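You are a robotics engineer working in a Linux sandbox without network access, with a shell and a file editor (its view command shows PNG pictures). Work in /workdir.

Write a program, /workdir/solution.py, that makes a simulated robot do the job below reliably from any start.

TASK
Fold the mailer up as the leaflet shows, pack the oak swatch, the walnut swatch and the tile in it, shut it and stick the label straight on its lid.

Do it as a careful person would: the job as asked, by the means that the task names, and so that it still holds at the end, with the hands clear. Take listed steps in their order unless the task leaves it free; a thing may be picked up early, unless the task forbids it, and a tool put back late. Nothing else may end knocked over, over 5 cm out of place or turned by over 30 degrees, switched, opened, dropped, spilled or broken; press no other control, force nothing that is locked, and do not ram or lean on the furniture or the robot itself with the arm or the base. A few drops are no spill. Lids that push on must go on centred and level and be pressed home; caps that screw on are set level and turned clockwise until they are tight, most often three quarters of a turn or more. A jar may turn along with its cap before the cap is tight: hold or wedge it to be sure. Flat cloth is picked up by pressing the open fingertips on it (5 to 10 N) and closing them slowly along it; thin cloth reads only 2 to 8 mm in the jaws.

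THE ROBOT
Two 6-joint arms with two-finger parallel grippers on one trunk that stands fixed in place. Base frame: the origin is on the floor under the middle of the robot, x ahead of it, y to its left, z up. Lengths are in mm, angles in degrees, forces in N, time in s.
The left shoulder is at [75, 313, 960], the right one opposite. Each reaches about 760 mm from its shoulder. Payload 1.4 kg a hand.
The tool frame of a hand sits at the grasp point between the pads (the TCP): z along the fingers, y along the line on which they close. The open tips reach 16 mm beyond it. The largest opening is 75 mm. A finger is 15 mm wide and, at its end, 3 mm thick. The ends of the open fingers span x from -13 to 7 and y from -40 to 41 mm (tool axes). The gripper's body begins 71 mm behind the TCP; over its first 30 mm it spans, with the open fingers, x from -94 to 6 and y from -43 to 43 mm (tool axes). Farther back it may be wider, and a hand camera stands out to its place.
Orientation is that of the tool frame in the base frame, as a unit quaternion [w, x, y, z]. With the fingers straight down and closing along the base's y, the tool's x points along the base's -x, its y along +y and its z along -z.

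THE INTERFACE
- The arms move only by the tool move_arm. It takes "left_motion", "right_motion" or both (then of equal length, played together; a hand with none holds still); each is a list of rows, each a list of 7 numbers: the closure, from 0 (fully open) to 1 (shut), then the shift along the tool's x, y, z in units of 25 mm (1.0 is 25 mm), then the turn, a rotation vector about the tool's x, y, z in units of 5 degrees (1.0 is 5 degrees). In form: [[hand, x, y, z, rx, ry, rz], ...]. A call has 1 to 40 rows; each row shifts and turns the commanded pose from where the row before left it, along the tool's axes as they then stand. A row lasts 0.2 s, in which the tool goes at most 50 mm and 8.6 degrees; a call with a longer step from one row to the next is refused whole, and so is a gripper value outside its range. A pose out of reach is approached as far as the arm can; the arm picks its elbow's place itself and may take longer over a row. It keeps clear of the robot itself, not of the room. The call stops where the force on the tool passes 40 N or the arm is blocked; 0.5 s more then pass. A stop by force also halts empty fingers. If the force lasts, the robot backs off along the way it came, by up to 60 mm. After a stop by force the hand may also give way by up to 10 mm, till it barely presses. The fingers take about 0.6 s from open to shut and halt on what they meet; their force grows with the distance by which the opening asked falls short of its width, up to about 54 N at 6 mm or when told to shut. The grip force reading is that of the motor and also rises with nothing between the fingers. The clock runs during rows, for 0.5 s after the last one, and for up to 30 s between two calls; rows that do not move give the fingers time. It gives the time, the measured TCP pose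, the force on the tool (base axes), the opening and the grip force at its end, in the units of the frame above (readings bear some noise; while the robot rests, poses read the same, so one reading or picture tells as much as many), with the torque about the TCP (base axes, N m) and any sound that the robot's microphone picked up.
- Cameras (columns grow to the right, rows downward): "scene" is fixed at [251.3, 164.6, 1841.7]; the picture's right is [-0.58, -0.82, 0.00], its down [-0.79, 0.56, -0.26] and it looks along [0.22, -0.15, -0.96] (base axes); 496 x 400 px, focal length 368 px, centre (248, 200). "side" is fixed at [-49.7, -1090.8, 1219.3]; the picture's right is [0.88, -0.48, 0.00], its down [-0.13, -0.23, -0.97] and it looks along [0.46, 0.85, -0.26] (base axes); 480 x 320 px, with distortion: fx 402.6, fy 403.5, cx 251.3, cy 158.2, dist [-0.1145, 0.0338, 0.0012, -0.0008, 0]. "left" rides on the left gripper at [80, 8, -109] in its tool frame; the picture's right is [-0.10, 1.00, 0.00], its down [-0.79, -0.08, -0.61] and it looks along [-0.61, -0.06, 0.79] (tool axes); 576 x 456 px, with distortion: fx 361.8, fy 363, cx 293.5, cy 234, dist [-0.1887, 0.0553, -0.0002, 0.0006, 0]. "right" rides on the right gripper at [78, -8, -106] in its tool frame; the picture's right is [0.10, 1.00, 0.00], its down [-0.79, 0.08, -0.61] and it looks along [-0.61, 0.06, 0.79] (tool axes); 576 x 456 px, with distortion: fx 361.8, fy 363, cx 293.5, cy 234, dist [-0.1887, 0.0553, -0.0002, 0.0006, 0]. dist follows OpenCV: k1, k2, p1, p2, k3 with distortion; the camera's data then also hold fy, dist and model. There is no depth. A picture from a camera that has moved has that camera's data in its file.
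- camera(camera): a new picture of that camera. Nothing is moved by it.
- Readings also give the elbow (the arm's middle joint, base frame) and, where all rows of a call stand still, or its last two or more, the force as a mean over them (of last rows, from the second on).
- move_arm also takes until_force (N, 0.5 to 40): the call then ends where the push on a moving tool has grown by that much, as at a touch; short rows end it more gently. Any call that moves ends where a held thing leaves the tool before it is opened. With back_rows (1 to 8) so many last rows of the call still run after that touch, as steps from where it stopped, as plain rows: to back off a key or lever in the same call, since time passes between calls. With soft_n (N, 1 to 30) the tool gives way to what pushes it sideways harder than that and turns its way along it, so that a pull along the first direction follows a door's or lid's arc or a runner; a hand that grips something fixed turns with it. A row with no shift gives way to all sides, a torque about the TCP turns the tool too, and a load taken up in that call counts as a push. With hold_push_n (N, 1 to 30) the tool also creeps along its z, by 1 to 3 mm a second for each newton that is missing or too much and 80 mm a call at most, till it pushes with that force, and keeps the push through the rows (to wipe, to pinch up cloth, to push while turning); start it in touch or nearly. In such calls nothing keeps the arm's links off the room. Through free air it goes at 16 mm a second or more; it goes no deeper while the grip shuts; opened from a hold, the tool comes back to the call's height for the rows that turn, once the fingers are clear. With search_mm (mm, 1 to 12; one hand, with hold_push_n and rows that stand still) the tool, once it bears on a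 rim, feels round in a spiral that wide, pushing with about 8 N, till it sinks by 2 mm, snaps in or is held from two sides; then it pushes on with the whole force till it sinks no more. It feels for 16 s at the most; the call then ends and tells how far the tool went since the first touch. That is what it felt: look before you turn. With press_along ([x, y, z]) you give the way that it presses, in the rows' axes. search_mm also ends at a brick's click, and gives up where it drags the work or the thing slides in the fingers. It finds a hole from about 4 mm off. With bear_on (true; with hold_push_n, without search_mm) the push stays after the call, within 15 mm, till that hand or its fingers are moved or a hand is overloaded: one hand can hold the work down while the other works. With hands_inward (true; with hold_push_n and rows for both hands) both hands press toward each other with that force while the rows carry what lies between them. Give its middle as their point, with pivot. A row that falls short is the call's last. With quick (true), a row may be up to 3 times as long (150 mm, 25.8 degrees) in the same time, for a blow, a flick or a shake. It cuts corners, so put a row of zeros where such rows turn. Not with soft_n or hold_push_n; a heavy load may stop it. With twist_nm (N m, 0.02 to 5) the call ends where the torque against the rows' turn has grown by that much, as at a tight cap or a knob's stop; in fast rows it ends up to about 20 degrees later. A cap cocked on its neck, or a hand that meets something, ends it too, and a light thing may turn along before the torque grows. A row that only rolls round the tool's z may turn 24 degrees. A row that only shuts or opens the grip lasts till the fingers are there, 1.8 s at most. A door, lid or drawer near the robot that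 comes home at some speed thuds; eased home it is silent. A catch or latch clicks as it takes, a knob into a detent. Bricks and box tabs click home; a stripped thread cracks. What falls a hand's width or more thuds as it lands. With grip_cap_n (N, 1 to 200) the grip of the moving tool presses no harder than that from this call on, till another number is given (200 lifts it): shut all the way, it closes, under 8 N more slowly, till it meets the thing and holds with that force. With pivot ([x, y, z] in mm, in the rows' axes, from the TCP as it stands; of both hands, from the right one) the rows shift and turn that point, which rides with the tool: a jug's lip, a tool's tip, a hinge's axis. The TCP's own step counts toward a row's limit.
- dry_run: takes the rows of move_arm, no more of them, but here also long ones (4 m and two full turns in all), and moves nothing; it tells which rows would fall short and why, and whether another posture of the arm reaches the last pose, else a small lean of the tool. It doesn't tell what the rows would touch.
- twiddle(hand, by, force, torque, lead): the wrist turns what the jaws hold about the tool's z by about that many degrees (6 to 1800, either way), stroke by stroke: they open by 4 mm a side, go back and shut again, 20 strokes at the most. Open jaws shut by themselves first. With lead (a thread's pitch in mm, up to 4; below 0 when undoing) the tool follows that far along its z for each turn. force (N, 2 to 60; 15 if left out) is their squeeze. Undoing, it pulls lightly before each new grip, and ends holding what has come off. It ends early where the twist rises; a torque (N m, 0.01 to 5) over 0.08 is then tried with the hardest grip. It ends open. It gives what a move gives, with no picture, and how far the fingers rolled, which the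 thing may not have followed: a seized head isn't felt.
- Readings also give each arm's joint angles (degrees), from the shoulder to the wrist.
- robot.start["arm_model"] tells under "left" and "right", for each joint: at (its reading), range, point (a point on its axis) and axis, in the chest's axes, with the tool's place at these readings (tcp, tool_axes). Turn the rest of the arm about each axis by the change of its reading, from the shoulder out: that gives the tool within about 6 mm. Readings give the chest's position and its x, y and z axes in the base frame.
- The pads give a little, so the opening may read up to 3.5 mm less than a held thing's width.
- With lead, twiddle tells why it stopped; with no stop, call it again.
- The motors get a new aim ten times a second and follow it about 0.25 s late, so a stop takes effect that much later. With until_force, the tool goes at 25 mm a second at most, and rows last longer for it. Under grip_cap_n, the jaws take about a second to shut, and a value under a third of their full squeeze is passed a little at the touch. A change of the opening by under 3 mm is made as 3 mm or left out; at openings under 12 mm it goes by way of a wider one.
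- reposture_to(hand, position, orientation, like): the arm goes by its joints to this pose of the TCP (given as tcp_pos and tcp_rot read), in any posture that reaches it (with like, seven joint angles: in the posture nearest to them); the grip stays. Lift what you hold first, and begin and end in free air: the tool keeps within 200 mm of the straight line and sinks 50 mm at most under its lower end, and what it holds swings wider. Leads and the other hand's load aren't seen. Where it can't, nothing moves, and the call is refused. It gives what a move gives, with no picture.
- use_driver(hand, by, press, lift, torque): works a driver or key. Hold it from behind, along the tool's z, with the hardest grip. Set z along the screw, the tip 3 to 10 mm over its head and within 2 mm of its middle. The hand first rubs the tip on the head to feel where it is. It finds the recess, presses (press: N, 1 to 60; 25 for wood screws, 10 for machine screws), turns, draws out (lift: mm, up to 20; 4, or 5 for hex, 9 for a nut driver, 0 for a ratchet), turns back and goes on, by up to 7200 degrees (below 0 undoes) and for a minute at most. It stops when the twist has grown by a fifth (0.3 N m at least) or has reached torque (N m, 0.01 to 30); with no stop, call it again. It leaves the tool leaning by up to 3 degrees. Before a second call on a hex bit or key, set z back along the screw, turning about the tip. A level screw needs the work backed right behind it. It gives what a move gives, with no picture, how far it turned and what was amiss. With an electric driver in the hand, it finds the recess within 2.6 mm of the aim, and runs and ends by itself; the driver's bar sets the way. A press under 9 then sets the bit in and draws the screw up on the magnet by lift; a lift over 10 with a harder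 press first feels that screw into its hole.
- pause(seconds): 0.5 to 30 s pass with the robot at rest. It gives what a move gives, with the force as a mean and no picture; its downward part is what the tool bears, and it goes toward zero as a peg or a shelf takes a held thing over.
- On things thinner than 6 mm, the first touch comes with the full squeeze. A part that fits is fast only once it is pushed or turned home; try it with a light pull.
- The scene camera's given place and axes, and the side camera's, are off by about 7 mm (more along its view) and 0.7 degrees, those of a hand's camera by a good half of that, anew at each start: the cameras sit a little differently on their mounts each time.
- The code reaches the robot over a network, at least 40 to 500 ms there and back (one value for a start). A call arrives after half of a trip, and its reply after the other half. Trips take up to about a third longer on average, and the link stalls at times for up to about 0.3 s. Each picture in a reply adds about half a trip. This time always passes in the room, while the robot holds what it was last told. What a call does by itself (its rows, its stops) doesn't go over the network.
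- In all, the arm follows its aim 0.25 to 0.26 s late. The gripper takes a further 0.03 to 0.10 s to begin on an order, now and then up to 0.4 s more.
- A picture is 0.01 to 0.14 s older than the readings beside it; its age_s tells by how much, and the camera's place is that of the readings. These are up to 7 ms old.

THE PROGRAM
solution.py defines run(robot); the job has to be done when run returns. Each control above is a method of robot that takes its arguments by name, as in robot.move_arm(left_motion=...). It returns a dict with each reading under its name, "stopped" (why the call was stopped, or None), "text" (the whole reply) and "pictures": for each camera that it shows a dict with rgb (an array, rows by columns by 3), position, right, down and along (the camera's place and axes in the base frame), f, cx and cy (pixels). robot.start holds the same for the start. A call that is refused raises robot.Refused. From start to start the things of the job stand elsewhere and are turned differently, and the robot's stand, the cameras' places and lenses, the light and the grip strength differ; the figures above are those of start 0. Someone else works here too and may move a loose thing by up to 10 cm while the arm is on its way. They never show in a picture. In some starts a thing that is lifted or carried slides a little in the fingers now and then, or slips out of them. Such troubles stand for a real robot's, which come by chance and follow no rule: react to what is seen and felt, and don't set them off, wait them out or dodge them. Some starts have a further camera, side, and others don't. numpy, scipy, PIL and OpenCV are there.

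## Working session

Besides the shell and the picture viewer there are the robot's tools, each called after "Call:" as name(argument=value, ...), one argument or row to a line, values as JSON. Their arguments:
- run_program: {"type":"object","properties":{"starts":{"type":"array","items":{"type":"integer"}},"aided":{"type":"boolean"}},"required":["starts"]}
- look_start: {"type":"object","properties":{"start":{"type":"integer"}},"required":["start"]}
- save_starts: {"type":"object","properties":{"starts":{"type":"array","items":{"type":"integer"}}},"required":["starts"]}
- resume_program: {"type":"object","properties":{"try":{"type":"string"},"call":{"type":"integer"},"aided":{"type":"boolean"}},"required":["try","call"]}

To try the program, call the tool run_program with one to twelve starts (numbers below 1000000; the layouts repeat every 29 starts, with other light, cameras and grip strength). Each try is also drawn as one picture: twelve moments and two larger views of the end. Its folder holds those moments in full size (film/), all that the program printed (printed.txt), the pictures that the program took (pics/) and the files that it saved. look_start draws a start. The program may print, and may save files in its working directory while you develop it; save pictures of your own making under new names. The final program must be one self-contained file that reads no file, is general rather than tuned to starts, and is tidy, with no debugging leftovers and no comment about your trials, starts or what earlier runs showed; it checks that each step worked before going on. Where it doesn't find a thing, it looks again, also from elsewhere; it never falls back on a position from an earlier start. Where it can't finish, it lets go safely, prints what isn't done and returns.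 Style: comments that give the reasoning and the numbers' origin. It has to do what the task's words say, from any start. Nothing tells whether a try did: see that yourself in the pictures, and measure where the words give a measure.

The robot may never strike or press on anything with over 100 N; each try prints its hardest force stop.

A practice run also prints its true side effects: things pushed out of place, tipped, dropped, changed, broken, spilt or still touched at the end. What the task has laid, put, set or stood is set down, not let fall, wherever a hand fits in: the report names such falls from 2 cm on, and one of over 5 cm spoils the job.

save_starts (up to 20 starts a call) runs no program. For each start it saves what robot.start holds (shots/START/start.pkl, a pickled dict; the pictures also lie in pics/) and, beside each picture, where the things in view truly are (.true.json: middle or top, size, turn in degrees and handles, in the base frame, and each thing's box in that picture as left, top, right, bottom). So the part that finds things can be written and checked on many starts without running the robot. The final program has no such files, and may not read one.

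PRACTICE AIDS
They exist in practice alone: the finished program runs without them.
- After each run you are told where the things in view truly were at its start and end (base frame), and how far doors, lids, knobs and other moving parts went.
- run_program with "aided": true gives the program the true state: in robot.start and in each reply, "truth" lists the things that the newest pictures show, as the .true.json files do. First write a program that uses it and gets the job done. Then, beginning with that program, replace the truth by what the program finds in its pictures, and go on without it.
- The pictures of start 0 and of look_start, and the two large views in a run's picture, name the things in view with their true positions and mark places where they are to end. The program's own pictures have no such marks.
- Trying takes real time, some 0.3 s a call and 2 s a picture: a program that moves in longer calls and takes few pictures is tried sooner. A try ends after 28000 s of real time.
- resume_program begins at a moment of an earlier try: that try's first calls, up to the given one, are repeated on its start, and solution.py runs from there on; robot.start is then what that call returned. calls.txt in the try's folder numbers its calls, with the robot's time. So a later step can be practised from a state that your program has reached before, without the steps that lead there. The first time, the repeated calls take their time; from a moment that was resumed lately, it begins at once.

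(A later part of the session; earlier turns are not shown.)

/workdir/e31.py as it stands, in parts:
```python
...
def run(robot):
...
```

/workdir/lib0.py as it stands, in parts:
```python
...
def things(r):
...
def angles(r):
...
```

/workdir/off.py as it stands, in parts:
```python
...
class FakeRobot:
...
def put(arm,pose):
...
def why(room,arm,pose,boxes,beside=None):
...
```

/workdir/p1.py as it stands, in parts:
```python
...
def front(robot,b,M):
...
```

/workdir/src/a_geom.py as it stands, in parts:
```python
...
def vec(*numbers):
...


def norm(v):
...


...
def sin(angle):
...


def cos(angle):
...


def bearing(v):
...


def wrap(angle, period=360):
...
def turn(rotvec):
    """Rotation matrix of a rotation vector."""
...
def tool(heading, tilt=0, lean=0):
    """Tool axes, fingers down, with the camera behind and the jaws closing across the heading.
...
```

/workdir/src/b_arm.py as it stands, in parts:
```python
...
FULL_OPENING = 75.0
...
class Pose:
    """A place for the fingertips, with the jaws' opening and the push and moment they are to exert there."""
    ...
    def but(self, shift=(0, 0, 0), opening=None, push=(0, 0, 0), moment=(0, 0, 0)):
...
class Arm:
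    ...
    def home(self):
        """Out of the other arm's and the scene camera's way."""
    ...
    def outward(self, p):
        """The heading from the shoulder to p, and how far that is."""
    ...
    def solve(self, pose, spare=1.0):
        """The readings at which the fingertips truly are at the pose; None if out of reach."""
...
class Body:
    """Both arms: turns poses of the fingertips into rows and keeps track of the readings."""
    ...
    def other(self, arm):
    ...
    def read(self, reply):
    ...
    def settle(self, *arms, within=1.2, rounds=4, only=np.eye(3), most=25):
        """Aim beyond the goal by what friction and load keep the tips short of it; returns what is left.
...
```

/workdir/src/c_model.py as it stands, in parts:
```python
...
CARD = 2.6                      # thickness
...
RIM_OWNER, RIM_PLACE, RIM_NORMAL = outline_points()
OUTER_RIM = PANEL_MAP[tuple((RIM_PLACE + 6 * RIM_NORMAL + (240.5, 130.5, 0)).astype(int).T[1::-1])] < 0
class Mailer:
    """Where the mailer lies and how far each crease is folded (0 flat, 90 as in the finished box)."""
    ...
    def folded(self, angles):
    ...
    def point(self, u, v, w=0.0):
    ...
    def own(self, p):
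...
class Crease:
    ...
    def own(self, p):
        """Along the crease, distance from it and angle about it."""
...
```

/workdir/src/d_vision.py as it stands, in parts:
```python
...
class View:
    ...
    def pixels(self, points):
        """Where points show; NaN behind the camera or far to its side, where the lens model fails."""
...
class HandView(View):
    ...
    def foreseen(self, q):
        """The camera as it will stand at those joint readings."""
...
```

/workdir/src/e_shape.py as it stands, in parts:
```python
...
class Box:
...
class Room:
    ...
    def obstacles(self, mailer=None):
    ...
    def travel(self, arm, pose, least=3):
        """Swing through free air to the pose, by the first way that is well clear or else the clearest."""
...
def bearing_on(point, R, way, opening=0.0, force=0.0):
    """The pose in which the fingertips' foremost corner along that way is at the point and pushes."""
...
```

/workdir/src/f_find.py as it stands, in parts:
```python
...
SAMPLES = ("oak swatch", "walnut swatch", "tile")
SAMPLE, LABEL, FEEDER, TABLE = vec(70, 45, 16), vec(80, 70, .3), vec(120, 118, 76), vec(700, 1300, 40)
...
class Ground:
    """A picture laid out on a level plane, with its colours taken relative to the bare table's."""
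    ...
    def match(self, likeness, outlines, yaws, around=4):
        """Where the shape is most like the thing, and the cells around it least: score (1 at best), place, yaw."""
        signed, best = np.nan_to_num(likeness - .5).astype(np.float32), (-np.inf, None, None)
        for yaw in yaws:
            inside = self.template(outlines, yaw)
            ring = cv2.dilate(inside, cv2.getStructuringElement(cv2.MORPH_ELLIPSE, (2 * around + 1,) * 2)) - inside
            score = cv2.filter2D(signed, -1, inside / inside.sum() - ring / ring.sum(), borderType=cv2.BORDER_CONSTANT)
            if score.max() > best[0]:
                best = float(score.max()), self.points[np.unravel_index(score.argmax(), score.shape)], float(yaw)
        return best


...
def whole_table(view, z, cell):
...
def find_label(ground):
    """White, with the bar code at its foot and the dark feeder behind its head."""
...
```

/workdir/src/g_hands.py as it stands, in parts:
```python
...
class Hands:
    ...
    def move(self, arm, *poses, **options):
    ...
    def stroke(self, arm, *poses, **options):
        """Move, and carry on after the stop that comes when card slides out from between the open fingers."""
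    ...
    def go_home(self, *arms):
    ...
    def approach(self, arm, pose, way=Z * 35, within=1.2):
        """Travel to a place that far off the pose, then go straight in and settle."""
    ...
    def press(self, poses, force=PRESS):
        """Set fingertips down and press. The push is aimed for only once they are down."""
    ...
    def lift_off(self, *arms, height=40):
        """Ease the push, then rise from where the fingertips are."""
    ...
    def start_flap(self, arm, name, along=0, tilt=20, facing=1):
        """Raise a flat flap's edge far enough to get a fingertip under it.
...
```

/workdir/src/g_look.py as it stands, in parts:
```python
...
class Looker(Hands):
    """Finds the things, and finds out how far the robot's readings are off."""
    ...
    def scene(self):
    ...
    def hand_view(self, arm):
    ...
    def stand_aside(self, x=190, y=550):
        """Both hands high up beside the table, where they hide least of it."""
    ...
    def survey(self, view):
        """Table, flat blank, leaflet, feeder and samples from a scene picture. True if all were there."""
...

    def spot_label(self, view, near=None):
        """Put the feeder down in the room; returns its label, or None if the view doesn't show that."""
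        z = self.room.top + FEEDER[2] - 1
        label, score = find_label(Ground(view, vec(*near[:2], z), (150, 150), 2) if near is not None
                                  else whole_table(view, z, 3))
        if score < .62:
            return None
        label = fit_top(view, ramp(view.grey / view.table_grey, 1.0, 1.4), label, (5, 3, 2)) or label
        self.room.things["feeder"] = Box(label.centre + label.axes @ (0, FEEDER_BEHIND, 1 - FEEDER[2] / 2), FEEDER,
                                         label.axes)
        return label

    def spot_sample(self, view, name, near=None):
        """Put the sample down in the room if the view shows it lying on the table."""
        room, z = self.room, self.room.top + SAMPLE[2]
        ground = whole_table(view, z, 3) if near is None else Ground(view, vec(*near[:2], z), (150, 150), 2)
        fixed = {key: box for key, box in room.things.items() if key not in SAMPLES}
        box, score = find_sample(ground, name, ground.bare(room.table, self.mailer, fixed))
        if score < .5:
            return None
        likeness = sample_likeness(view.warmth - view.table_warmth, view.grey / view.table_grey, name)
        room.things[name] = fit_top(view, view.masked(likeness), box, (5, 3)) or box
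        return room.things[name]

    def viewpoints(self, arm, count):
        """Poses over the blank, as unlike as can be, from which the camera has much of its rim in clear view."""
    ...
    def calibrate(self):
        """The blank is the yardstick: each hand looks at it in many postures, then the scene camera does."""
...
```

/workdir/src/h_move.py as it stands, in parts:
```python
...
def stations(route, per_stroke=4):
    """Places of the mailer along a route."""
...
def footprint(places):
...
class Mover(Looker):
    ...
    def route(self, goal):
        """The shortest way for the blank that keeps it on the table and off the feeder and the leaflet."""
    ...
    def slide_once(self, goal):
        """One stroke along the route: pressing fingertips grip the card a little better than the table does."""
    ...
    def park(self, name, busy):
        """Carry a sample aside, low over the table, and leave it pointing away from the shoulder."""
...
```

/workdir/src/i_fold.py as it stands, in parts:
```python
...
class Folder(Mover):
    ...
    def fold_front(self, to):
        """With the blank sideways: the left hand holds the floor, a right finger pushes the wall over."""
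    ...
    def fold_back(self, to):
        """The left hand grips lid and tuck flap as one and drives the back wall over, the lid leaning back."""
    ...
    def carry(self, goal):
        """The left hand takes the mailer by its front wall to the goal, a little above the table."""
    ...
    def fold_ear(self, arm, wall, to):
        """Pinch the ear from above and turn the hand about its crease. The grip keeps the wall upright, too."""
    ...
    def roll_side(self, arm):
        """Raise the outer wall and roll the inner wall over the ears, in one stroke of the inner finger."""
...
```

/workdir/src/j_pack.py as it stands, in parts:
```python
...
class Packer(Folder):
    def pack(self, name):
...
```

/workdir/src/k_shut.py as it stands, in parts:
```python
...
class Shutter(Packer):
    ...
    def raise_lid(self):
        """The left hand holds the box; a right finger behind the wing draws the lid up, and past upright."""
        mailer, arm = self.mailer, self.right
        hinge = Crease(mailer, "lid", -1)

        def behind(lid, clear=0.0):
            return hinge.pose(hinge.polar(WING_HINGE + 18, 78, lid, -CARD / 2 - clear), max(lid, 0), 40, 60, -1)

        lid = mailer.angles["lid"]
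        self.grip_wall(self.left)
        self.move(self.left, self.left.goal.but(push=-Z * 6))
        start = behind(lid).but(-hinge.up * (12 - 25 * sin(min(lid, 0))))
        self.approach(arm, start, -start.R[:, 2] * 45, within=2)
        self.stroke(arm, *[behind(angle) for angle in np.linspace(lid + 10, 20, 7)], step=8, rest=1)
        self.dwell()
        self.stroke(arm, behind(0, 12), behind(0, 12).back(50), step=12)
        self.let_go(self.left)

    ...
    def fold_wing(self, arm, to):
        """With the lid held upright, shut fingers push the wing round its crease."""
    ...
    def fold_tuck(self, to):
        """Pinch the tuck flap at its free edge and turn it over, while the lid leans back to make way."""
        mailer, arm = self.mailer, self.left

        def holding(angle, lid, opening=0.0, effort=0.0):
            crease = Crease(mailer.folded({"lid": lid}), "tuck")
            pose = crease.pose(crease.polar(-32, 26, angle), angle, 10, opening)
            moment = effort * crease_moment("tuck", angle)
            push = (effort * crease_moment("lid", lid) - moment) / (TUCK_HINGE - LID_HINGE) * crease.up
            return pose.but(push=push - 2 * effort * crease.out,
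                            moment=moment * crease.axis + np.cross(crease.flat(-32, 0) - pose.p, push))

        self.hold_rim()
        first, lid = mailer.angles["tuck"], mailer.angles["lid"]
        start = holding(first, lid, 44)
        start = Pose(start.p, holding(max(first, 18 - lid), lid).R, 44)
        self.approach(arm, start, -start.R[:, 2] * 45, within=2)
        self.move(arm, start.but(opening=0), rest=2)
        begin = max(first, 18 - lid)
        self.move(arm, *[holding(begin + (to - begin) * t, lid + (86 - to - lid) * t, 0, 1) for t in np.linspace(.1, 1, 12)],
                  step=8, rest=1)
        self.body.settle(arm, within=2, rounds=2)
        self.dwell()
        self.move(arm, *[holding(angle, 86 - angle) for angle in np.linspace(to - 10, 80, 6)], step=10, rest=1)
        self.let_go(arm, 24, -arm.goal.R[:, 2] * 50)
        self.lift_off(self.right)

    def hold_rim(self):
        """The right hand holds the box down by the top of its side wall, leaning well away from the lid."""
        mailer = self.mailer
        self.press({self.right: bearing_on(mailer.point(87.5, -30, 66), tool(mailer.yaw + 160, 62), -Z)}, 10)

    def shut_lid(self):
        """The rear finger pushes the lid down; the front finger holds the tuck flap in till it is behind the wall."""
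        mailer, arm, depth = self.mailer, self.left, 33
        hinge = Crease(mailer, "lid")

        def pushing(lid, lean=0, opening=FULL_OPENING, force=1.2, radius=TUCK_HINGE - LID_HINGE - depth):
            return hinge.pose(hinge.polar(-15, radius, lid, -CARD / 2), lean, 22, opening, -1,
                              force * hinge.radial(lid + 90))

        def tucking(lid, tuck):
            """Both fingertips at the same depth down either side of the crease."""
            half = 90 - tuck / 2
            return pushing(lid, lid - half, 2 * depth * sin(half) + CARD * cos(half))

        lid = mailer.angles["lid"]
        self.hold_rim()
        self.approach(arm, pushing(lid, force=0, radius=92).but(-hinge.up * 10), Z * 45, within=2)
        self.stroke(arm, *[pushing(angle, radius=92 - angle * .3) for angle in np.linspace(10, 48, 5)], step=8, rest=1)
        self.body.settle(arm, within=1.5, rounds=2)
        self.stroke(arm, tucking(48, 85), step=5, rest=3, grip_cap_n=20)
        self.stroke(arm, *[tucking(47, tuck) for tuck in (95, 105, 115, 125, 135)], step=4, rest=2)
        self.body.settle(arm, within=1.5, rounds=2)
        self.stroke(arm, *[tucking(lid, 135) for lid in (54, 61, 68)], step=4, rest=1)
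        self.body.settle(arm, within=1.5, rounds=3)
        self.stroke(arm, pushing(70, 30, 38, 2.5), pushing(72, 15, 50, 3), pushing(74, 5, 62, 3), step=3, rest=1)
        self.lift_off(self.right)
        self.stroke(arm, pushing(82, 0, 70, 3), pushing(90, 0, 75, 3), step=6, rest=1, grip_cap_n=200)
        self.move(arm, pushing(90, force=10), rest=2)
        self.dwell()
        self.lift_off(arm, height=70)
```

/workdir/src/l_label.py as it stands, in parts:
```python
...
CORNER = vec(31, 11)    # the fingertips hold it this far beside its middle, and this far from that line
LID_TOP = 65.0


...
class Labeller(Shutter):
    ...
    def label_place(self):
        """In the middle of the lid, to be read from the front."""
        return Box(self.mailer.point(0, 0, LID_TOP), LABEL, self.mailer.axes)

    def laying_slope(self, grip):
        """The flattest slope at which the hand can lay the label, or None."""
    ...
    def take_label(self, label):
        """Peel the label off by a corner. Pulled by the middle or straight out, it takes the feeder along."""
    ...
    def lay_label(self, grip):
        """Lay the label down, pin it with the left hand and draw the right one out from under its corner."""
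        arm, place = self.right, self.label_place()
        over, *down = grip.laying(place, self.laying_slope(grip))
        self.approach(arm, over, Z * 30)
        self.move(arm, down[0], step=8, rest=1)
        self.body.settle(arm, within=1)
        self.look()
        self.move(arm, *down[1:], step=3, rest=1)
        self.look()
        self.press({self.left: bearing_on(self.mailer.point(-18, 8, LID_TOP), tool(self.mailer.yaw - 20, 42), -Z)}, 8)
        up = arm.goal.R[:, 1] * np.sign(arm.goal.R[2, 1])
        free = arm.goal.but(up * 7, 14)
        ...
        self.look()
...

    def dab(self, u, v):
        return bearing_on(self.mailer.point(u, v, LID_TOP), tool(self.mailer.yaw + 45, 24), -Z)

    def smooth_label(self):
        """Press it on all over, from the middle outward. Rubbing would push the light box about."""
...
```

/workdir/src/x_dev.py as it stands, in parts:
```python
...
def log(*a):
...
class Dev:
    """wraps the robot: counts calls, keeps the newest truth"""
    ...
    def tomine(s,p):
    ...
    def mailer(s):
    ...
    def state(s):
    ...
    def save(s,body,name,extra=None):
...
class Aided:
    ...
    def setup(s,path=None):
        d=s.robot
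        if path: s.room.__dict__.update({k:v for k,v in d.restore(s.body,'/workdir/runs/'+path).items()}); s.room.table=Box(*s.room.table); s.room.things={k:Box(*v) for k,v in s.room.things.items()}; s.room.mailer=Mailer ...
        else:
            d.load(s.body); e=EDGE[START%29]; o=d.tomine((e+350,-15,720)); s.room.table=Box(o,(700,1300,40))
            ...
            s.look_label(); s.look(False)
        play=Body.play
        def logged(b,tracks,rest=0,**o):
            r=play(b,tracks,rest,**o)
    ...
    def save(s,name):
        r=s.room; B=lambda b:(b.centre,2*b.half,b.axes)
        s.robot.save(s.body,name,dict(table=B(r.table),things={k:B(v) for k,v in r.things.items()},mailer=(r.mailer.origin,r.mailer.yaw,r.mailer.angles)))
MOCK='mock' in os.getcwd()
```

```bash
cd /workdir && cat > t.py <<'E'
from off import *
import cProfile,pstats
n=0
r=FakeRobot(n); r.camera=lambda camera:r.start; j=Looker(r)
v=j.scene(); cProfile.run('j.survey(v)','/tmp/p'); pstats.Stats('/tmp/p').sort_stats('cumtime').print_stats(14)
print(OUTER_RIM.sum(),len(OUTER_RIM))
a=j.left; hv=j.hand_view(a); rim, outward = (each[OUTER_RIM] @ j.mailer.axes.T for each in (RIM_PLACE, RIM_NORMAL))
for p in j.viewpoints(a,11):
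    q=a.solve(p); f=hv.foreseen(q); off=np.abs(f.pixels(j.mailer.origin+rim)-hv.centre*(1,.45)); s=outward[(off<hv.centre*(.92,.38)).all(1),:2]; print(p.p,f.eye,len(s),np.linalg.eigvalsh(s.T@s))
E
python3 t.py | cut -c1-150 | grep -v '^$'
```

```text
Sun Dec 27 03:27:01 2026    /tmp/p
         118528 function calls (118398 primitive calls) in 5.683 seconds
   Ordered by: cumulative time
   List reduced from 369 to 14 due to restriction <14>
   ncalls  tottime  percall  cumtime  percall filename:lineno(function)
        1    0.000    0.000    5.683    5.683 {built-in method builtins.exec}
        1    0.000    0.000    5.683    5.683 <string>:1(<module>)
        1    0.004    0.004    5.683    5.683 <string>:1261(survey)
        6    0.041    0.007    3.269    0.545 <string>:1007(match)
        3    0.001    0.000    3.009    1.003 <string>:1285(spot_sample)
      289    2.902    0.010    2.902    0.010 {filter2D}
        4    0.171    0.043    1.729    0.432 <string>:988(bare)
        1    0.002    0.002    1.277    1.277 <string>:1273(spot_label)
        3    0.001    0.000    1.229    0.410 <string>:1079(find_sample)
        1    0.000    0.000    1.186    1.186 <string>:1086(find_label)
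        1    0.000    0.000    1.028    1.028 <string>:1043(find_blank)
       38    0.309    0.008    0.879    0.023 <string>:826(distance)
        8    0.697    0.087    0.858    0.107 <string>:468(hit)
     6932    0.575    0.000    0.575    0.000 {method 'reduce' of 'numpy.ufunc' objects}
344 1145
[449.9 236.9 815.4] [457.3 350.7 910.1] 145 [67.5 77.5]
[519.  256.9 856.7] [519.  397.2 904.5] 197 [ 79.1 117.9]
[303.1  79.1 831.9] [343.5 217.3 866.8] 108 [32.4 75.6]
[309.2 170.  904.8] [ 283.3  233.2 1036.4] 165 [71.4 93.6]
[347.6 247.1 906.1] [244.9 341.5 956.3] 194 [ 67.7 126.3]
[458.4 -40.5 832.8] [439.8 105.5 849.6] 124 [54.4 69.6]
[426.3 221.3 922.1] [ 326.2  292.5 1005. ] 138 [65.6 72.4]
[435.2  59.4 814.9] [290.6  82.4 838.5] 183 [ 76.3 106.7]
[375.6 186.5 843. ] [253.7 136.1 910.6] 56 [27.1 28.9]
[496.8 110.7 855.6] [385.1  69.2 943.8] 64 [29.2 34.8]
[320.9 184.1 878.6] [175.  164.6 896.3] 182 [84.8 97.2]
```

```bash
cd /workdir && python3 - <<'E'
p='src/f_find.py'; s=open(p).read()
s=s.replace('''score = cv2.filter2D(signed, -1, inside / inside.sum() - ring / ring.sum(), borderType=cv2.BORDER_CONSTANT)''','''kernel = (inside / inside.sum() - ring / ring.sum()).astype(np.float32)
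            score = cv2.filter2D(signed, -1, kernel, borderType=cv2.BORDER_CONSTANT)''')
open(p,'w').write(s)
p='src/g_look.py'; s=open(p).read()
s=s.replace('''        z = self.room.top + FEEDER[2] - 1
        label, score = find_label(Ground(view, vec(*near[:2], z), (150, 150), 2) if near is not None
                                  else whole_table(view, z, 3))
''','''        label, score = find_label(self.ground(view, FEEDER[2] - 1, near))
''')
s=s.replace('''        room, z = self.room, self.room.top + SAMPLE[2]
        ground = whole_table(view, z, 3) if near is None else Ground(view, vec(*near[:2], z), (150, 150), 2)
''','''        room, ground = self.room, self.ground(view, SAMPLE[2], near)
''')
s=s.replace('''    def spot_label(''','''    def ground(self, view, height, near=None):
        """The whole table at that height over it, or finer what lies near a place."""
        table, z = self.room.table, self.room.top + height
        if near is None:
            return Ground(view, vec(*table.centre[:2], z), table.half[:2] + 20, 3.5)
        return Ground(view, vec(*near[:2], z), (170, 170), 2)

    def spot_label(''')
s+='''
    def aimed(self, place, target, heading=None):
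        """The hand at that place, with the target in the clear part of its camera's picture."""
        heading, tilt = bearing(target - place) if heading is None else heading, 0
        for _ in range(4):
            way = (target - place - tool(heading, tilt) @ (80, 0, -125)) @ turn(Z * heading)
            tilt = bearing((-way[2], way[0])) - 17
        return Pose(place, tool(heading, tilt, bearing((-way[2], way[1]))), FULL_OPENING)
'''
open(p,'w').write(s)

# pending edits
p='src/k_shut.py'; s=open(p).read()
a=s.index('    def hold_rim'); b=s.index('    def shut_lid')
s=s[:a]+'''    def hold_rim(self):
        """The right hand holds the box down by the top of its side wall, leaning well away from the lid."""
        mailer, arm = self.mailer, self.right
        pose = bearing_on(mailer.point(86.5, -30, 66), tool(mailer.yaw + 160, 62), -Z)
        self.approach(arm, pose.but(Z * 5), within=1)
        self.move(arm, pose.but(push=-Z * 3), pose.but(push=-Z * 10 - mailer.axes[:, 0]), step=4, rest=1)

'''+s[b:]
s=s.replace('''        lid = mailer.angles["lid"]
        self.hold_rim()
        self.approach(arm, pushing(''','''        lid = mailer.angles["lid"]
        self.approach(arm, pushing(''')
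s=s.replace('''        def tucking(lid, tuck):
            """Both fingertips at the same depth down either side of the crease."""
            half = 90 - tuck / 2
            return pushing(lid, lid - half, 2 * depth * sin(half) + CARD * cos(half))
''','''        def tucking(lid, tuck):
            """Both fingertips at the same depth down either side of the crease. The pads give by some 7 mm."""
            half = 90 - tuck / 2
            pose = pushing(lid, lid - half, 2 * depth * sin(half) + CARD * cos(half))
            return pose.but(opening=pose.opening - 7 * (tuck - 85) / 50, push=pose.push)
''')
s=s.replace('''        self.body.settle(arm, within=1.5, rounds=2)
        self.stroke(arm, *[tucking(lid, 135) for lid in (54, 61, 68)], step=4, rest=1)
        self.body.settle(arm, within=1.5, rounds=3)
''','''        self.stroke(arm, *[tucking(lid, 135) for lid in (54, 61, 68)], step=4, rest=2)
''')
s=s.replace('''        self.lift_off(self.right)
        self.stroke(arm, pushing(82''','''        self.stroke(arm, pushing(82''')
open(p,'w').write(s)
p='src/l_label.py'; s=open(p).read()
s=s.replace('''        """In the middle of the lid, to be read from the front."""
        return Box(self.mailer.point(0, 0, LID_TOP)''','''        """As in the leaflet: a little to the right of the lid's middle, to be read from the front."""
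        return Box(self.mailer.point(LABEL_U, 0, LID_TOP)''')
s=s.replace('LID_TOP = 65.0\n','LID_TOP, LABEL_U = 65.0, 20.0\n')
s=s.replace("        self.look()\n","")
s=s.replace('self.mailer.point(-18, 8, LID_TOP)','self.mailer.point(LABEL_U - 18, 8, LID_TOP)').replace('self.mailer.point(u, v, LID_TOP)','self.mailer.point(LABEL_U + u, v, LID_TOP)')
open(p,'w').write(s)
E
cat > e35.py <<'E'
class J(Aided,Labeller):
    def grab(s,tag):
        d=s.robot; M=s.mailer; L,R=s.body.arms; V=[]
        def take(cam):
            v=s.scene() if cam=='scene' else s.hand_view(getattr(s,cam))
            V.append(dict(cam=cam,data=s.last,eye=v.eye,axes=v.axes,hidden=np.packbits(v.hidden)))
        mid=M.point(0,15,30)
        for a in (L,R): s.room.travel(a,s.aimed(vec(300,330*a.side,1000),mid))
        take('scene'); take('left'); take('right')
        for a in (L,R):
            P=s.aimed(mid+(-45,95*a.side,215),mid,-25*a.side)
            try: s.room.travel(a,P); take(a.name); s.room.travel(a,s.aimed(vec(300,330*a.side,1000),mid))
            except Trouble as e: log('!! no near view',e)
        T=d.mailer()
        pickle.dump(dict(tag=tag,views=V,true=(T.origin,T.yaw,T.angles),guess=(M.origin,M.yaw,M.angles),things={k:(d.tomine(x['centre']),x.get('yaw',0)+d.c['mine'][1]-d.c['true'][1]) for k,x in d.things.items() if k in SAMPLES+('label',)}),open('look_%03d_%s.pkl'%(d.n,tag),'wb'))
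    def picture(s,camera):
        s.last=Looker.picture(s,camera); return s.last
    def look(s,tag,expect={},packed=()):
        d=s.robot; s.room.mailer=s.mailer.folded(expect); s.grab(tag); s.room.mailer=d.mailer()
        for k in SAMPLES:
            x=d.things[k]; s.room.things[k]=Box(d.tomine(x['centre']),SAMPLE,turn(Z*(x['yaw']+d.c['mine'][1]-d.c['true'][1])))
            if np.all(np.abs(s.mailer.own(s.room.things[k].centre))<(93,56,60)): del s.room.things[k]
        log('look',tag,d.state()); s.save(tag)
def run(robot):
    j=J(Dev(robot)); d=j.robot; L,R=j.body.arms; room=j.room
    j.stand_aside(); log('survey',j.survey(j.scene()))
    m=d.things['mailer']; j.calibrate(); log('misses',j.misses,'scene',j.scene_error)
    j.stand_aside(); log('survey',j.survey(j.scene()))
    d.c=dict(true=(vec(*m['centre'][:2],740),m['yaw']),mine=(j.mailer.origin,m['yaw']+wrap(j.mailer.yaw-m['yaw'])))
    log('== frame',d.c['mine'][0]-d.c['true'][0],round(d.c['mine'][1]-d.c['true'][1],1),'edge %.0f'%room.edge,[(room.things[k].centre-d.tomine(d.things[k]['centre'])) for k in SAMPLES],L.error[:12],R.error[:12])
    j.hook()
    S=Mailer((np.clip(room.edge+55,390,415),30,room.top),0); F=Mailer((425,70,room.top),-90)
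    busy=np.vstack([footprint(stations(j.route(S))),footprint([F]),[S.point(u,v,8) for u in(-50,0,50) for v in(310,340)],[F.point(u,v,8) for u in(-260,-300) for v in(-50,0,50)]])
    j.go_home(L,R)
    for k in SAMPLES:
        if np.linalg.norm(busy-room.things[k].centre,axis=1).min()<55: j.park(k,busy)
    j.look('parked')
    for i in range(10):
        M=j.mailer
        if norm((M.origin-S.origin)[:2])<12 and abs(wrap(M.yaw))<5: break
        j.slide_once(S); j.go_home(L,R); j.scene(); room.mailer=d.mailer(); log('look slide',d.state())
    j.look('sideways')
    for i in range(3):
        j.start_flap(L,'front',22,25); j.look('front_started',{'front':13})
        if j.mailer.angles['front']>9: break
    j.fold_front(148); j.look('front',{'front':88})
    for i in range(3):
        j.start_flap(L,'tuck'); j.look('tuck_started',{'tuck':13})
        if j.mailer.angles['tuck']>9: break
    j.fold_back(148); j.look('back',{'back':82,'lid':-45})
    assert j.mailer.angles['back']>65
    j.carry(F); j.look('carried')
    for arm in (R,L):
        o=j.body.other(arm); j.press({o:bearing_on(j.mailer.point(190*arm.side,0,CARD),tool(j.mailer.yaw+90,10),-Z)},12)
        for wall in ('front','back'):
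            j.fold_ear(arm,wall,148); room.mailer=j.mailer.folded({arm.name+' '+wall+' ear':88})
        j.lift_off(o); j.look('ears_'+arm.name)
    for arm in (L,R):
        j.roll_side(arm); j.look('side_'+arm.name,{arm.name+' '+k:90 for k in('outer','top','inner')})
        assert j.mailer.angles[arm.name+' outer']>75
    j.carry(Mailer((420,0,room.top),-90)); j.look('box')
    for name in SAMPLES:
        j.pack(name); j.look('packed_'+name[:3])
    for k in SAMPLES: log("==",k,j.mailer.own(d.tomine(d.things[k]['centre'])),wrap(d.things[k]['yaw']-j.mailer.yaw-90,180))
    j.raise_lid(); j.look('raised',{'lid':-5})
    for arm in (L,R):
        j.fold_wing(arm,157); j.look('wing_'+arm.name,{arm.name+' wing':90,'lid':0})
    j.fold_tuck(140); j.look('tuck',{'tuck':80,'lid':3})
    j.shut_lid(); j.look('shut',{'lid':90})
    assert j.mailer.angles['lid']>80
    label=j.spot_label(j.scene()); x=d.things['label']; log('== label',label.centre-d.tomine(x['centre']),label.yaw-x['yaw'])
    g=j.take_label(label); log('==',g.__dict__,j.laying_slope(g)); j.save('held')
    j.lay_label(g); j.go_home(R); j.smooth_label(); j.look('end')
    x=d.things['label']; log('== label',j.mailer.own(d.tomine(x['centre'])),x['yaw']-j.mailer.yaw,x['tilt'])
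E
python3 - <<'E'
p='/workdir/src/x_dev.py'; s=open(p).read()
s=s.replace("        play=Body.play\n","        s.hook()\n    def hook(s):\n        play=Body.play\n")
s=s.replace("s.robot.save(s.body,name,dict(table","s.robot.save(s.body,name,dict(scene_error=s.scene_error,table")
s=s.replace("s.room.mailer=Mailer(*s.room.mailer)\n","s.room.mailer=Mailer(*s.room.mailer); s.scene_error=s.room.__dict__.get('scene_error',np.zeros(6)); s.calibrated=True\n")
open(p,'w').write(s)
E
mv src/g_hands.py src/g_a_hands.py; ./mk.sh e35.py; ls src
```

```text
a_geom.py
b_arm.py
c_model.py
d_vision.py
e_shape.py
f_find.py
g_a_hands.py
g_look.py
h_move.py
i_fold.py
j_pack.py
k_shut.py
l_label.py
x_dev.py
```

Call:
run_program(
  starts=[1,4,14,19],
  aided=true,
)

```text
start 1: the program crashed; ended at 181 s after 95 calls; force stops 0; side effects: none; picture: runs/063_start1/film.png
truly, at the start (base frame, mm): mailer middle [424.0, -99.0, 741.0], turned -68.0 degrees; oak swatch middle [461.0, 358.0, 748.0], turned -6.0 degrees; mailer inside top [427.0, -98.0, 743.0], turned -68.0 degrees; walnut swatch middle [573.0, 182.0, 748.0], turned -166.0 degrees; tile middle [471.0, 241.0, 748.0], turned 11.0 degrees; label middle [449.0, -402.0, 815.0], turned -83.0 degrees; mailer left inner wall middle [350.0, 80.0, 741.0], turned to 0.0 degrees (shut 90.0, open 0.0); mailer left wall top middle [363.0, 49.0, 741.0], turned to 0.0 degrees (shut 90.0, open 0.0); mailer front wall middle [343.0, -133.0, 741.0], turned to 0.0 degrees (shut 90.0, open 0.0); mailer left outer wall middle [376.0, 16.0, 741.0], turned to -0.0 degrees (shut 90.0, open 0.0); mailer left back ear middle [460.0, 40.0, 741.0], turned to 0.0 degrees (shut 90.0, open 0.0); mailer left front ear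 middle [300.0, -26.0, 741.0], turned to -0.0 degrees (shut 90.0, open 0.0); mailer right front ear middle [387.0, -238.0, 741.0], turned to -0.0 degrees (shut 90.0, open 0.0); mailer left lid wing middle [545.0, 65.0, 741.0], turned to 0.0 degrees (shut 90.0, open 0.0); mailer right outer wall middle [471.0, -215.0, 741.0], turned to -0.0 degrees (shut 90.0, open 0.0); mailer right wall top middle [485.0, -247.0, 741.0], turned to 0.0 degrees (shut 90.0, open 0.0)
truly, at the end (base frame, mm): mailer middle [424.0, -99.0, 741.0], turned -68.0 degrees; oak swatch middle [465.0, 441.0, 748.0], turned 20.0 degrees; mailer inside top [427.0, -98.0, 743.0], turned -68.0 degrees; walnut swatch middle [615.0, 274.0, 748.0], turned 176.0 degrees; tile middle [557.0, 349.0, 748.0], turned 6.0 degrees; label middle [449.0, -402.0, 815.0], turned -83.0 degrees; mailer right front ear middle [387.0, -238.0, 741.0], turned to -0.0 degrees (shut 90.0, open 0.0); label feeder middle [496.0, -396.0, 777.0], turned -83.0 degrees; mailer left lid wing middle [545.0, 65.0, 741.0], turned to 0.0 degrees (shut 90.0, open 0.0); mailer right inner wall middle [498.0, -278.0, 741.0], turned to 0.0 degrees (shut 90.0, open 0.0); mailer right wall top middle [485.0, -247.0, 741.0], turned to 0.0 degrees (shut 90.0, open 0.0); mailer right outer wall middle [471.0, -215.0, 741.0], turned to -0.0 degrees (shut 90.0, open 0.0); mailer front wall middle [343.0, -133.0, 741.0], turned to 0.0 degrees (shut 90.0, open 0.0); mailer left back ear middle [460.0, 40.0, 741.0], turned to 0.0 degrees (shut 90.0, open 0.0); mailer left inner wall middle [350.0, 80.0, 741.0], turned to 0.0 degrees (shut 90.0, open 0.0); mailer left wall top middle [363.0, 49.0, 741.0], turned to 0.0 degrees (shut 90.0, open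 0.0)
truly, parts that move: mailer left inner wall turns from 90 (shut) to 0 (open) degrees: 0 at the start, 0 to 0 on the way, 0 at the end; mailer left wall top turns from 90 (shut) to 0 (open) degrees: 0 at the start, 0 to 0 on the way, 0 at the end; mailer front wall turns from 90 (shut) to 0 (open) degrees: 0 at the start, 0 to 0 on the way, 0 at the end; mailer left outer wall turns from 90 (shut) to 0 (open) degrees: -0 at the start, -0 to -0 on the way, -0 at the end; mailer left back ear turns from 90 (shut) to 0 (open) degrees: 0 at the start, 0 to 0 on the way, 0 at the end; mailer left front ear turns from 90 (shut) to 0 (open) degrees: -0 at the start, -0 to -0 on the way, -0 at the end; mailer right front ear turns from 90 (shut) to 0 (open) degrees: -0 at the start, -0 to -0 on the way, -0 at the end; mailer left lid wing turns from 90 (shut) to 0 (open) degrees: 0 at the start, 0 to 0 on the way, 0 at the end
Traceback (most recent call last):
  File "solution.py", line 2129, in run
    j.look('parked')
    ~~~~~~^^^^^^^^^^
  File "solution.py", line 2111, in look
    d=s.robot; s.room.mailer=s.mailer.folded(expect); s.grab(tag); s.room.mailer=d.mailer()
                                                      ~~~~~~^^^^^
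  File "solution.py", line 2100, in grab
    for a in (L,R): s.room.travel(a,s.aimed(vec(300,330*a.side,1000),mid))
                    ~~~~~~~~~~~~~^^^^^^^^^^^^^^^^^^^^^^^^^^^^^^^^^^^^^^^^^
  File "solution.py", line 950, in travel
    raise Trouble("no free way for the %s hand" % arm.name)
<run_path>.Trouble: no free way for the left hand

start 4: the program crashed; ended at 171 s after 91 calls; force stops 0; side effects: none; picture: runs/063_start4/film.png
truly, at the start (base frame, mm): mailer middle [488.0, -71.0, 741.0], turned 48.0 degrees; oak swatch middle [540.0, 180.0, 748.0], turned -146.0 degrees; mailer inside top [485.0, -68.0, 743.0], turned 48.0 degrees; walnut swatch middle [460.0, 264.0, 748.0], turned 175.0 degrees; tile middle [311.0, 367.0, 748.0], turned 3.0 degrees; label middle [301.0, -338.0, 815.0], turned -86.0 degrees; label feeder middle [349.0, -335.0, 777.0], turned -86.0 degrees; mailer left inner wall middle [359.0, -216.0, 741.0], turned to 0.0 degrees (shut 90.0, open 0.0); mailer left wall top middle [382.0, -190.0, 741.0], turned to 0.0 degrees (shut 90.0, open 0.0); mailer left front ear middle [476.0, -214.0, 741.0], turned to -0.0 degrees (shut 90.0, open 0.0); mailer left outer wall middle [405.0, -164.0, 741.0], turned to -0.0 degrees (shut 90.0, open 0.0); mailer left back ear middle [347.0, -99.0, 741.0], turned to 0.0 degrees (shut 90.0, open 0.0)
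truly, at the end (base frame, mm): mailer middle [488.0, -71.0, 741.0], turned 48.0 degrees; oak swatch middle [576.0, 290.0, 748.0], turned 179.0 degrees; mailer inside top [485.0, -68.0, 743.0], turned 48.0 degrees; walnut swatch middle [553.0, 379.0, 748.0], turned -171.0 degrees; tile middle [354.0, 452.0, 748.0], turned 27.0 degrees; label middle [301.0, -338.0, 815.0], turned -86.0 degrees; label feeder middle [349.0, -335.0, 777.0], turned -86.0 degrees; mailer left inner wall middle [359.0, -216.0, 741.0], turned to 0.0 degrees (shut 90.0, open 0.0); mailer left wall top middle [382.0, -190.0, 741.0], turned to 0.0 degrees (shut 90.0, open 0.0); mailer left outer wall middle [405.0, -164.0, 741.0], turned to -0.0 degrees (shut 90.0, open 0.0); mailer left front ear middle [476.0, -214.0, 741.0], turned to -0.0 degrees (shut 90.0, open 0.0); mailer left back ear middle [347.0, -99.0, 741.0], turned to 0.0 degrees (shut 90.0, open 0.0); mailer right lid wing middle [428.0, 124.0, 741.0], turned to 0.0 degrees (shut 90.0, open 0.0); mailer tuck flap middle [296.0, 100.0, 741.0], turned to -0.0 degrees (shut 90.0, open 0.0); mailer left lid wing middle [288.0, -33.0, 741.0], turned to 0.0 degrees (shut 90.0, open 0.0); mailer front wall middle [554.0, -129.0, 741.0], turned to 0.0 degrees (shut 90.0, open 0.0)
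truly, parts that move: mailer left inner wall turns from 90 (shut) to 0 (open) degrees: 0 at the start, 0 to 0 on the way, 0 at the end; mailer left wall top turns from 90 (shut) to 0 (open) degrees: 0 at the start, 0 to 0 on the way, 0 at the end; mailer left front ear turns from 90 (shut) to 0 (open) degrees: -0 at the start, -0 to -0 on the way, -0 at the end; mailer left outer wall turns from 90 (shut) to 0 (open) degrees: -0 at the start, -0 to -0 on the way, -0 at the end; mailer left back ear turns from 90 (shut) to 0 (open) degrees: 0 at the start, 0 to 0 on the way, 0 at the end; mailer tuck flap turns from 90 (shut) to 0 (open) degrees: -0 at the start, -0 to -0 on the way, -0 at the end; mailer right lid wing turns from 90 (shut) to 0 (open) degrees: 0 at the start, 0 to 0 on the way, 0 at the end; mailer lid turns from 90 (shut) to 0 (open) degrees: -0 at the start, -0 to -0 on the way, -0 at the end
Traceback (most recent call last):
  File "solution.py", line 2129, in run
    j.look('parked')
    ~~~~~~^^^^^^^^^^
  File "solution.py", line 2111, in look
    d=s.robot; s.room.mailer=s.mailer.folded(expect); s.grab(tag); s.room.mailer=d.mailer()
                                                      ~~~~~~^^^^^
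  File "solution.py", line 2100, in grab
    for a in (L,R): s.room.travel(a,s.aimed(vec(300,330*a.side,1000),mid))
                    ~~~~~~~~~~~~~^^^^^^^^^^^^^^^^^^^^^^^^^^^^^^^^^^^^^^^^^
  File "solution.py", line 950, in travel
    raise Trouble("no free way for the %s hand" % arm.name)
<run_path>.Trouble: no free way for the left hand

start 14: the program crashed; ended at 120 s after 67 calls; force stops 0; side effects: none; picture: runs/063_start14/film.png
truly, at the start (base frame, mm): mailer middle [390.0, 67.0, 741.0], turned -92.0 degrees; oak swatch middle [427.0, 479.0, 748.0], turned 147.0 degrees; mailer inside top [394.0, 67.0, 743.0], turned -92.0 degrees; walnut swatch middle [499.0, 364.0, 748.0], turned -135.0 degrees; tile middle [622.0, 300.0, 748.0], turned 101.0 degrees; label middle [560.0, -291.0, 815.0], turned -89.0 degrees; mailer right front ear middle [298.0, -44.0, 741.0], turned to -0.0 degrees (shut 90.0, open 0.0); mailer front wall middle [302.0, 71.0, 741.0], turned to -0.0 degrees (shut 90.0, open 0.0); mailer right outer wall middle [385.0, -58.0, 741.0], turned to -0.0 degrees (shut 90.0, open 0.0); mailer right wall top middle [383.0, -93.0, 741.0], turned to 0.0 degrees (shut 90.0, open 0.0); mailer right inner wall middle [382.0, -127.0, 741.0], turned to 0.0 degrees (shut 90.0, open 0.0); mailer left front ear middle [308.0, 185.0, 741.0], turned to -0.0 degrees (shut 90.0, open 0.0); mailer right back ear middle [472.0, -52.0, 741.0], turned to 0.0 degrees (shut 90.0, open 0.0); mailer back wall middle [478.0, 63.0, 741.0], turned to -0.0 degrees (shut 90.0, open 0.0); mailer left outer wall middle [395.0, 192.0, 741.0], turned to -0.0 degrees (shut 90.0, open 0.0); mailer left wall top middle [397.0, 227.0, 741.0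], turned to 0.0 degrees (shut 90.0, open 0.0)
truly, at the end (base frame, mm): mailer middle [390.0, 67.0, 741.0], turned -92.0 degrees; oak swatch middle [427.0, 479.0, 748.0], turned 147.0 degrees; mailer inside top [394.0, 67.0, 743.0], turned -92.0 degrees; walnut swatch middle [556.0, 372.0, 748.0], turned -173.0 degrees; tile middle [622.0, 300.0, 748.0], turned 101.0 degrees; label middle [560.0, -291.0, 815.0], turned -89.0 degrees; mailer left inner wall middle [398.0, 261.0, 741.0], turned to 0.0 degrees (shut 90.0, open 0.0); mailer left back ear middle [481.0, 178.0, 741.0], turned to 0.0 degrees (shut 90.0, open 0.0); mailer left lid wing middle [569.0, 165.0, 741.0], turned to 0.0 degrees (shut 90.0, open 0.0); mailer left wall top middle [397.0, 227.0, 741.0], turned to 0.0 degrees (shut 90.0, open 0.0); mailer left outer wall middle [395.0, 192.0, 741.0], turned to -0.0 degrees (shut 90.0, open 0.0); mailer left front ear middle [308.0, 185.0, 741.0], turned to -0.0 degrees (shut 90.0, open 0.0); mailer lid middle [564.0, 60.0, 741.0], turned to -0.0 degrees (shut 90.0, open 0.0); mailer right inner wall middle [382.0, -127.0, 741.0], turned to 0.0 degrees (shut 90.0, open 0.0); mailer back wall middle [478.0, 63.0, 741.0], turned to -0.0 degrees (shut 90.0, open 0.0); mailer tuck flap middle [647.0, 56.0, 741.0], turned to -0.0 degrees (shut 90.0, open 0.0)
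truly, parts that move: mailer right front ear turns from 90 (shut) to 0 (open) degrees: -0 at the start, -0 to -0 on the way, -0 at the end; mailer front wall turns from 90 (shut) to 0 (open) degrees: -0 at the start, -0 to -0 on the way, -0 at the end; mailer right outer wall turns from 90 (shut) to 0 (open) degrees: -0 at the start, -0 to -0 on the way, -0 at the end; mailer right wall top turns from 90 (shut) to 0 (open) degrees: 0 at the start, 0 to 0 on the way, 0 at the end; mailer right inner wall turns from 90 (shut) to 0 (open) degrees: 0 at the start, 0 to 0 on the way, 0 at the end; mailer left front ear turns from 90 (shut) to 0 (open) degrees: -0 at the start, -0 to -0 on the way, -0 at the end; mailer right back ear turns from 90 (shut) to 0 (open) degrees: 0 at the start, 0 to 0 on the way, 0 at the end; mailer back wall turns from 90 (shut) to 0 (open) degrees: -0 at the start, -0 to -0 on the way, -0 at the end
Traceback (most recent call last):
  File "solution.py", line 2128, in run
    if np.linalg.norm(busy-room.things[k].centre,axis=1).min()<55: j.park(k,busy)
                                                                   ~~~~~~^^^^^^^^
  File "solution.py", line 1537, in park
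    raise Trouble("there is no room to set the %s aside" % name)
<run_path>.Trouble: there is no room to set the tile aside

start 19: the program crashed; ended at 166 s after 91 calls; force stops 0; side effects: none; picture: runs/063_start19/film.png
truly, at the start (base frame, mm): mailer middle [522.0, -180.0, 741.0], turned 116.0 degrees; oak swatch middle [438.0, 378.0, 748.0], turned 52.0 degrees; mailer inside top [518.0, -182.0, 743.0], turned 116.0 degrees; walnut swatch middle [510.0, 253.0, 748.0], turned 30.0 degrees; tile middle [693.0, 138.0, 748.0], turned 113.0 degrees; label middle [461.0, -503.0, 815.0], turned -106.0 degrees; mailer right lid wing middle [318.0, -163.0, 741.0], turned to 0.0 degrees (shut 90.0, open 0.0); mailer lid middle [365.0, -257.0, 741.0], turned to -0.0 degrees (shut 90.0, open 0.0); mailer tuck flap middle [291.0, -294.0, 741.0], turned to -0.0 degrees (shut 90.0, open 0.0); mailer right back ear middle [393.0, -115.0, 741.0], turned to 0.0 degrees (shut 90.0, open 0.0); mailer back wall middle [442.0, -219.0, 741.0], turned to -0.0 degrees (shut 90.0, open 0.0); mailer right outer wall middle [466.0, -68.0, 741.0], turned to -0.0 degrees (shut 90.0, open 0.0); mailer left lid wing middle [412.0, -352.0, 741.0], turned to 0.0 degrees (shut 90.0, open 0.0); mailer right wall top middle [451.0, -37.0, 741.0], turned to 0.0 degrees (shut 90.0, open 0.0); mailer right inner wall middle [435.0, -6.0, 741.0], turned to 0.0 degrees (shut 90.0, open 0.0); mailer left back ear middle [495.0, -321.0, 741.0], turned to 0.0 degrees (shut 90.0, open 0.0)
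truly, at the end (base frame, mm): mailer middle [522.0, -180.0, 741.0], turned 116.0 degrees; oak swatch middle [412.0, 430.0, 748.0], turned 22.0 degrees; mailer inside top [518.0, -182.0, 743.0], turned 116.0 degrees; walnut swatch middle [552.0, 297.0, 748.0], turned 0.0 degrees; tile middle [628.0, 359.0, 748.0], turned -174.0 degrees; label middle [461.0, -503.0, 815.0], turned -106.0 degrees; mailer tuck flap middle [291.0, -294.0, 741.0], turned to -0.0 degrees (shut 90.0, open 0.0); mailer left lid wing middle [412.0, -352.0, 741.0], turned to 0.0 degrees (shut 90.0, open 0.0); mailer lid middle [365.0, -257.0, 741.0], turned to -0.0 degrees (shut 90.0, open 0.0); mailer right lid wing middle [318.0, -163.0, 741.0], turned to 0.0 degrees (shut 90.0, open 0.0); mailer left back ear middle [495.0, -321.0, 741.0], turned to 0.0 degrees (shut 90.0, open 0.0); mailer back wall middle [442.0, -219.0, 741.0], turned to -0.0 degrees (shut 90.0, open 0.0); label feeder middle [507.0, -516.0, 777.0], turned -106.0 degrees; mailer right back ear middle [393.0, -115.0, 741.0], turned to 0.0 degrees (shut 90.0, open 0.0); mailer left outer wall middle [577.0, -292.0, 741.0], turned to -0.0 degrees (shut 90.0, open 0.0); mailer left wall top middle [592.0, -323.0, 741.0], turned to 0.0 degrees (shut 90.0, open 0.0)
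truly, parts that move: mailer right lid wing turns from 90 (shut) to 0 (open) degrees: 0 at the start, 0 to 0 on the way, 0 at the end; mailer lid turns from 90 (shut) to 0 (open) degrees: -0 at the start, -0 to -0 on the way, -0 at the end; mailer tuck flap turns from 90 (shut) to 0 (open) degrees: -0 at the start, -0 to -0 on the way, -0 at the end; mailer right back ear turns from 90 (shut) to 0 (open) degrees: 0 at the start, 0 to 0 on the way, 0 at the end; mailer back wall turns from 90 (shut) to 0 (open) degrees: -0 at the start, -0 to -0 on the way, -0 at the end; mailer right outer wall turns from 90 (shut) to 0 (open) degrees: -0 at the start, -0 to -0 on the way, -0 at the end; mailer left lid wing turns from 90 (shut) to 0 (open) degrees: 0 at the start, 0 to 0 on the way, 0 at the end; mailer right wall top turns from 90 (shut) to 0 (open) degrees: 0 at the start, 0 to 0 on the way, 0 at the end
Traceback (most recent call last):
  File "solution.py", line 2129, in run
    j.look('parked')
    ~~~~~~^^^^^^^^^^
  File "solution.py", line 2111, in look
    d=s.robot; s.room.mailer=s.mailer.folded(expect); s.grab(tag); s.room.mailer=d.mailer()
                                                      ~~~~~~^^^^^
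  File "solution.py", line 2100, in grab
    for a in (L,R): s.room.travel(a,s.aimed(vec(300,330*a.side,1000),mid))
                    ~~~~~~~~~~~~~^^^^^^^^^^^^^^^^^^^^^^^^^^^^^^^^^^^^^^^^^
  File "solution.py", line 950, in travel
    raise Trouble("no free way for the %s hand" % arm.name)
<run_path>.Trouble: no free way for the left hand
```

```bash
cd /workdir; for d in runs/063_*; do grep -E "misses|frame|survey|!!" $d/log.txt | tr -s ' ' | cut -c1-420; done; cat > t.py <<'E'
from off import *
j=Looker(FakeRobot()); r=j.room; r.table=Box((650,-15,720),(700,1300,40)); r.mailer=Mailer((425,70,740),-90)
for a in j.body.arms:
  put(j.body.other(a),j.body.other(a).home())
  for p in ((300,330,1000),(330,300,1000),(330,260,980),(340,300,960),(350,240,1000),(300,220,1000)):
    o=[]
    for mid in((430,70,770),(410,30,770),(430,0,770),(520,-180,770)):
      P=j.aimed(vec(p[0],p[1]*a.side,p[2]),vec(*mid)); o.append(why(r,a,P,r.obstacles()))
    print(a.name,p,o,a.solve(P,-30))
E
python3 t.py
```

```text
survey True
misses [0.8 1.4 0.5 0.7 1.1 0.8 0.8 1.1 0.5 1.9 1.9 2.2 2.1 1.5 0.9 1.4 1.5 1.4 1.3 1.6 1.6 1.3] scene [-4.2 9.1 3.9 0.4 0.2 0.3]
survey True
== frame [-9.7 5.5 3.4] 1.1 edge 234 [array([ 5.1, -0. , 0. ]), array([ 1.8, -1.2, 0. ]), array([ 4.8, -0.4, 0. ])] [-0.4 -0.4 0.1 4.1 0. -1.1 0. 0. 0. 0.4 1.2 0. ] [ 0. -0.3 -0. -0.6 -2.2 0.4 -0. 0. 0.1 0.5 0.8 0. ]
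survey True
misses [1.2 1.9 2.5 1.6 1.5 2.1 0.8 1.8 1. 1.4 1.6 1.2 1.5 1.4 1.8 1.4 2. 0.8 2.8 1.4 2.2 3.1] scene [-3.5 4.6 9.2 0.5 0.4 -0.3]
survey True
== frame [-9.7 -2.6 2.4] -0.6 edge 282 [array([-2.9, -0.9, 0. ]), array([-3. , -0.4, 0. ]), array([-2.1, 1.4, 0. ])] [ 0.1 -0.4 0.5 0.6 -0.5 -0.8 -0. 0. 0. 0.6 0.6 0. ] [-0. -0.1 0. 1.8 1. -0.6 0. 0. 0.1 0.6 0.7 -0. ]
survey True
misses [0.9 1.1 1.2 3.7 1.1 0.7 1.5 1. 1.5 1.1 1.5 2.1 1.5 1.7 1.3 1.7 3.7 2.3 2.5 2.3 0.7 1.8] scene [ -1.6 -25.4 9.1 0.3 0.5 -0.2]
survey True
== frame [-12.2 -2.1 2.9] 0.0 edge 334 [array([2.7, 3.9, 0. ]), array([ 0.8, -0.9, 0. ]), array([1.8, 0.3, 0. ])] [ 0.3 -0.2 -0.3 1.8 -0. -2.3 -0. 0.1 0.1 0.4 1. 0. ] [ 0.3 -0.6 0.6 1.6 2.1 2. -0. 0.1 0.1 0.7 0.7 0. ]
survey True
misses [1.4 1.1 1.2 1.9 3. 1.6 0.7 1.7 1.2 2.3 1.2 0.8 1.1 2.2 2.3 0.9 1.5 1.3 1.4 1.3 2.9 1.3] scene [-20.1 -5.3 -0.7 -0.3 -0.5 -0.5]
survey True
== frame [-10.5 -6.9 2.2] -0.4 edge 186 [array([ 0.3, -0.3, 0. ]), array([-1. , -2.1, 0. ]), array([ 3. , -0.9, 0. ])] [ 0.2 -0.3 0.3 1.3 -1.2 0.2 -0. 0.1 0.1 0.6 0.7 0. ] [ 0.4 -0.3 0.3 1.8 3.8 0.7 -0. 0. 0.1 0.3 0.7 0. ]
left (300, 330, 1000) ['26', '3:lee', '2:lee', 'X'] [ -35.8   -1.7  107.8   90.8   37.8 -110.4]
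left (330, 300, 1000) ['49', '26', '30', '30'] [-25.5  -1.8 106.8  80.6  37.3 -96.4]
left (330, 260, 980) ['85', '80', '85', '90'] [-17.3  -9.3 118.4  63.1  36.8 -79.9]
left (340, 300, 960) ['80', '51', '56', '59'] [ -26.6    3.1  113.1   73.4   33.8 -100.8]
left (350, 240, 1000) ['73', '63', '74', '83'] [ -9.9  -7.1 110.9  62.3  40.9 -71.4]
left (300, 220, 1000) ['87', '86', '89', '97'] [ -5.7 -24.7 124.6  55.   44.5 -56.1]
right (300, 330, 1000) ['X', 'X', '2:lee', '91'] [-22.3 -22.9 118.6  61.2  58.9 -50.1]
right (330, 300, 1000) ['12:lee', '10:lee', '30', '87'] [ -9.1 -17.7 114.5  56.5  68.2 -36.1]
right (330, 260, 980) ['71', '67', '85', '95'] [  3.6 -21.9 122.9  45.9  79.  -15.9]
right (340, 300, 960) ['36', '33', '56', '98'] [-11.6 -18.8 126.2  43.1  63.3 -38.2]
right (350, 240, 1000) ['65', '57', '74', '81'] [  9.9 -11.2 108.7  54.4  85.3  -8.3]
right (300, 220, 1000) ['89', '87', '89', '92'] [ 20.6 -25.8 120.3  52.1  95.5   8.7]
```

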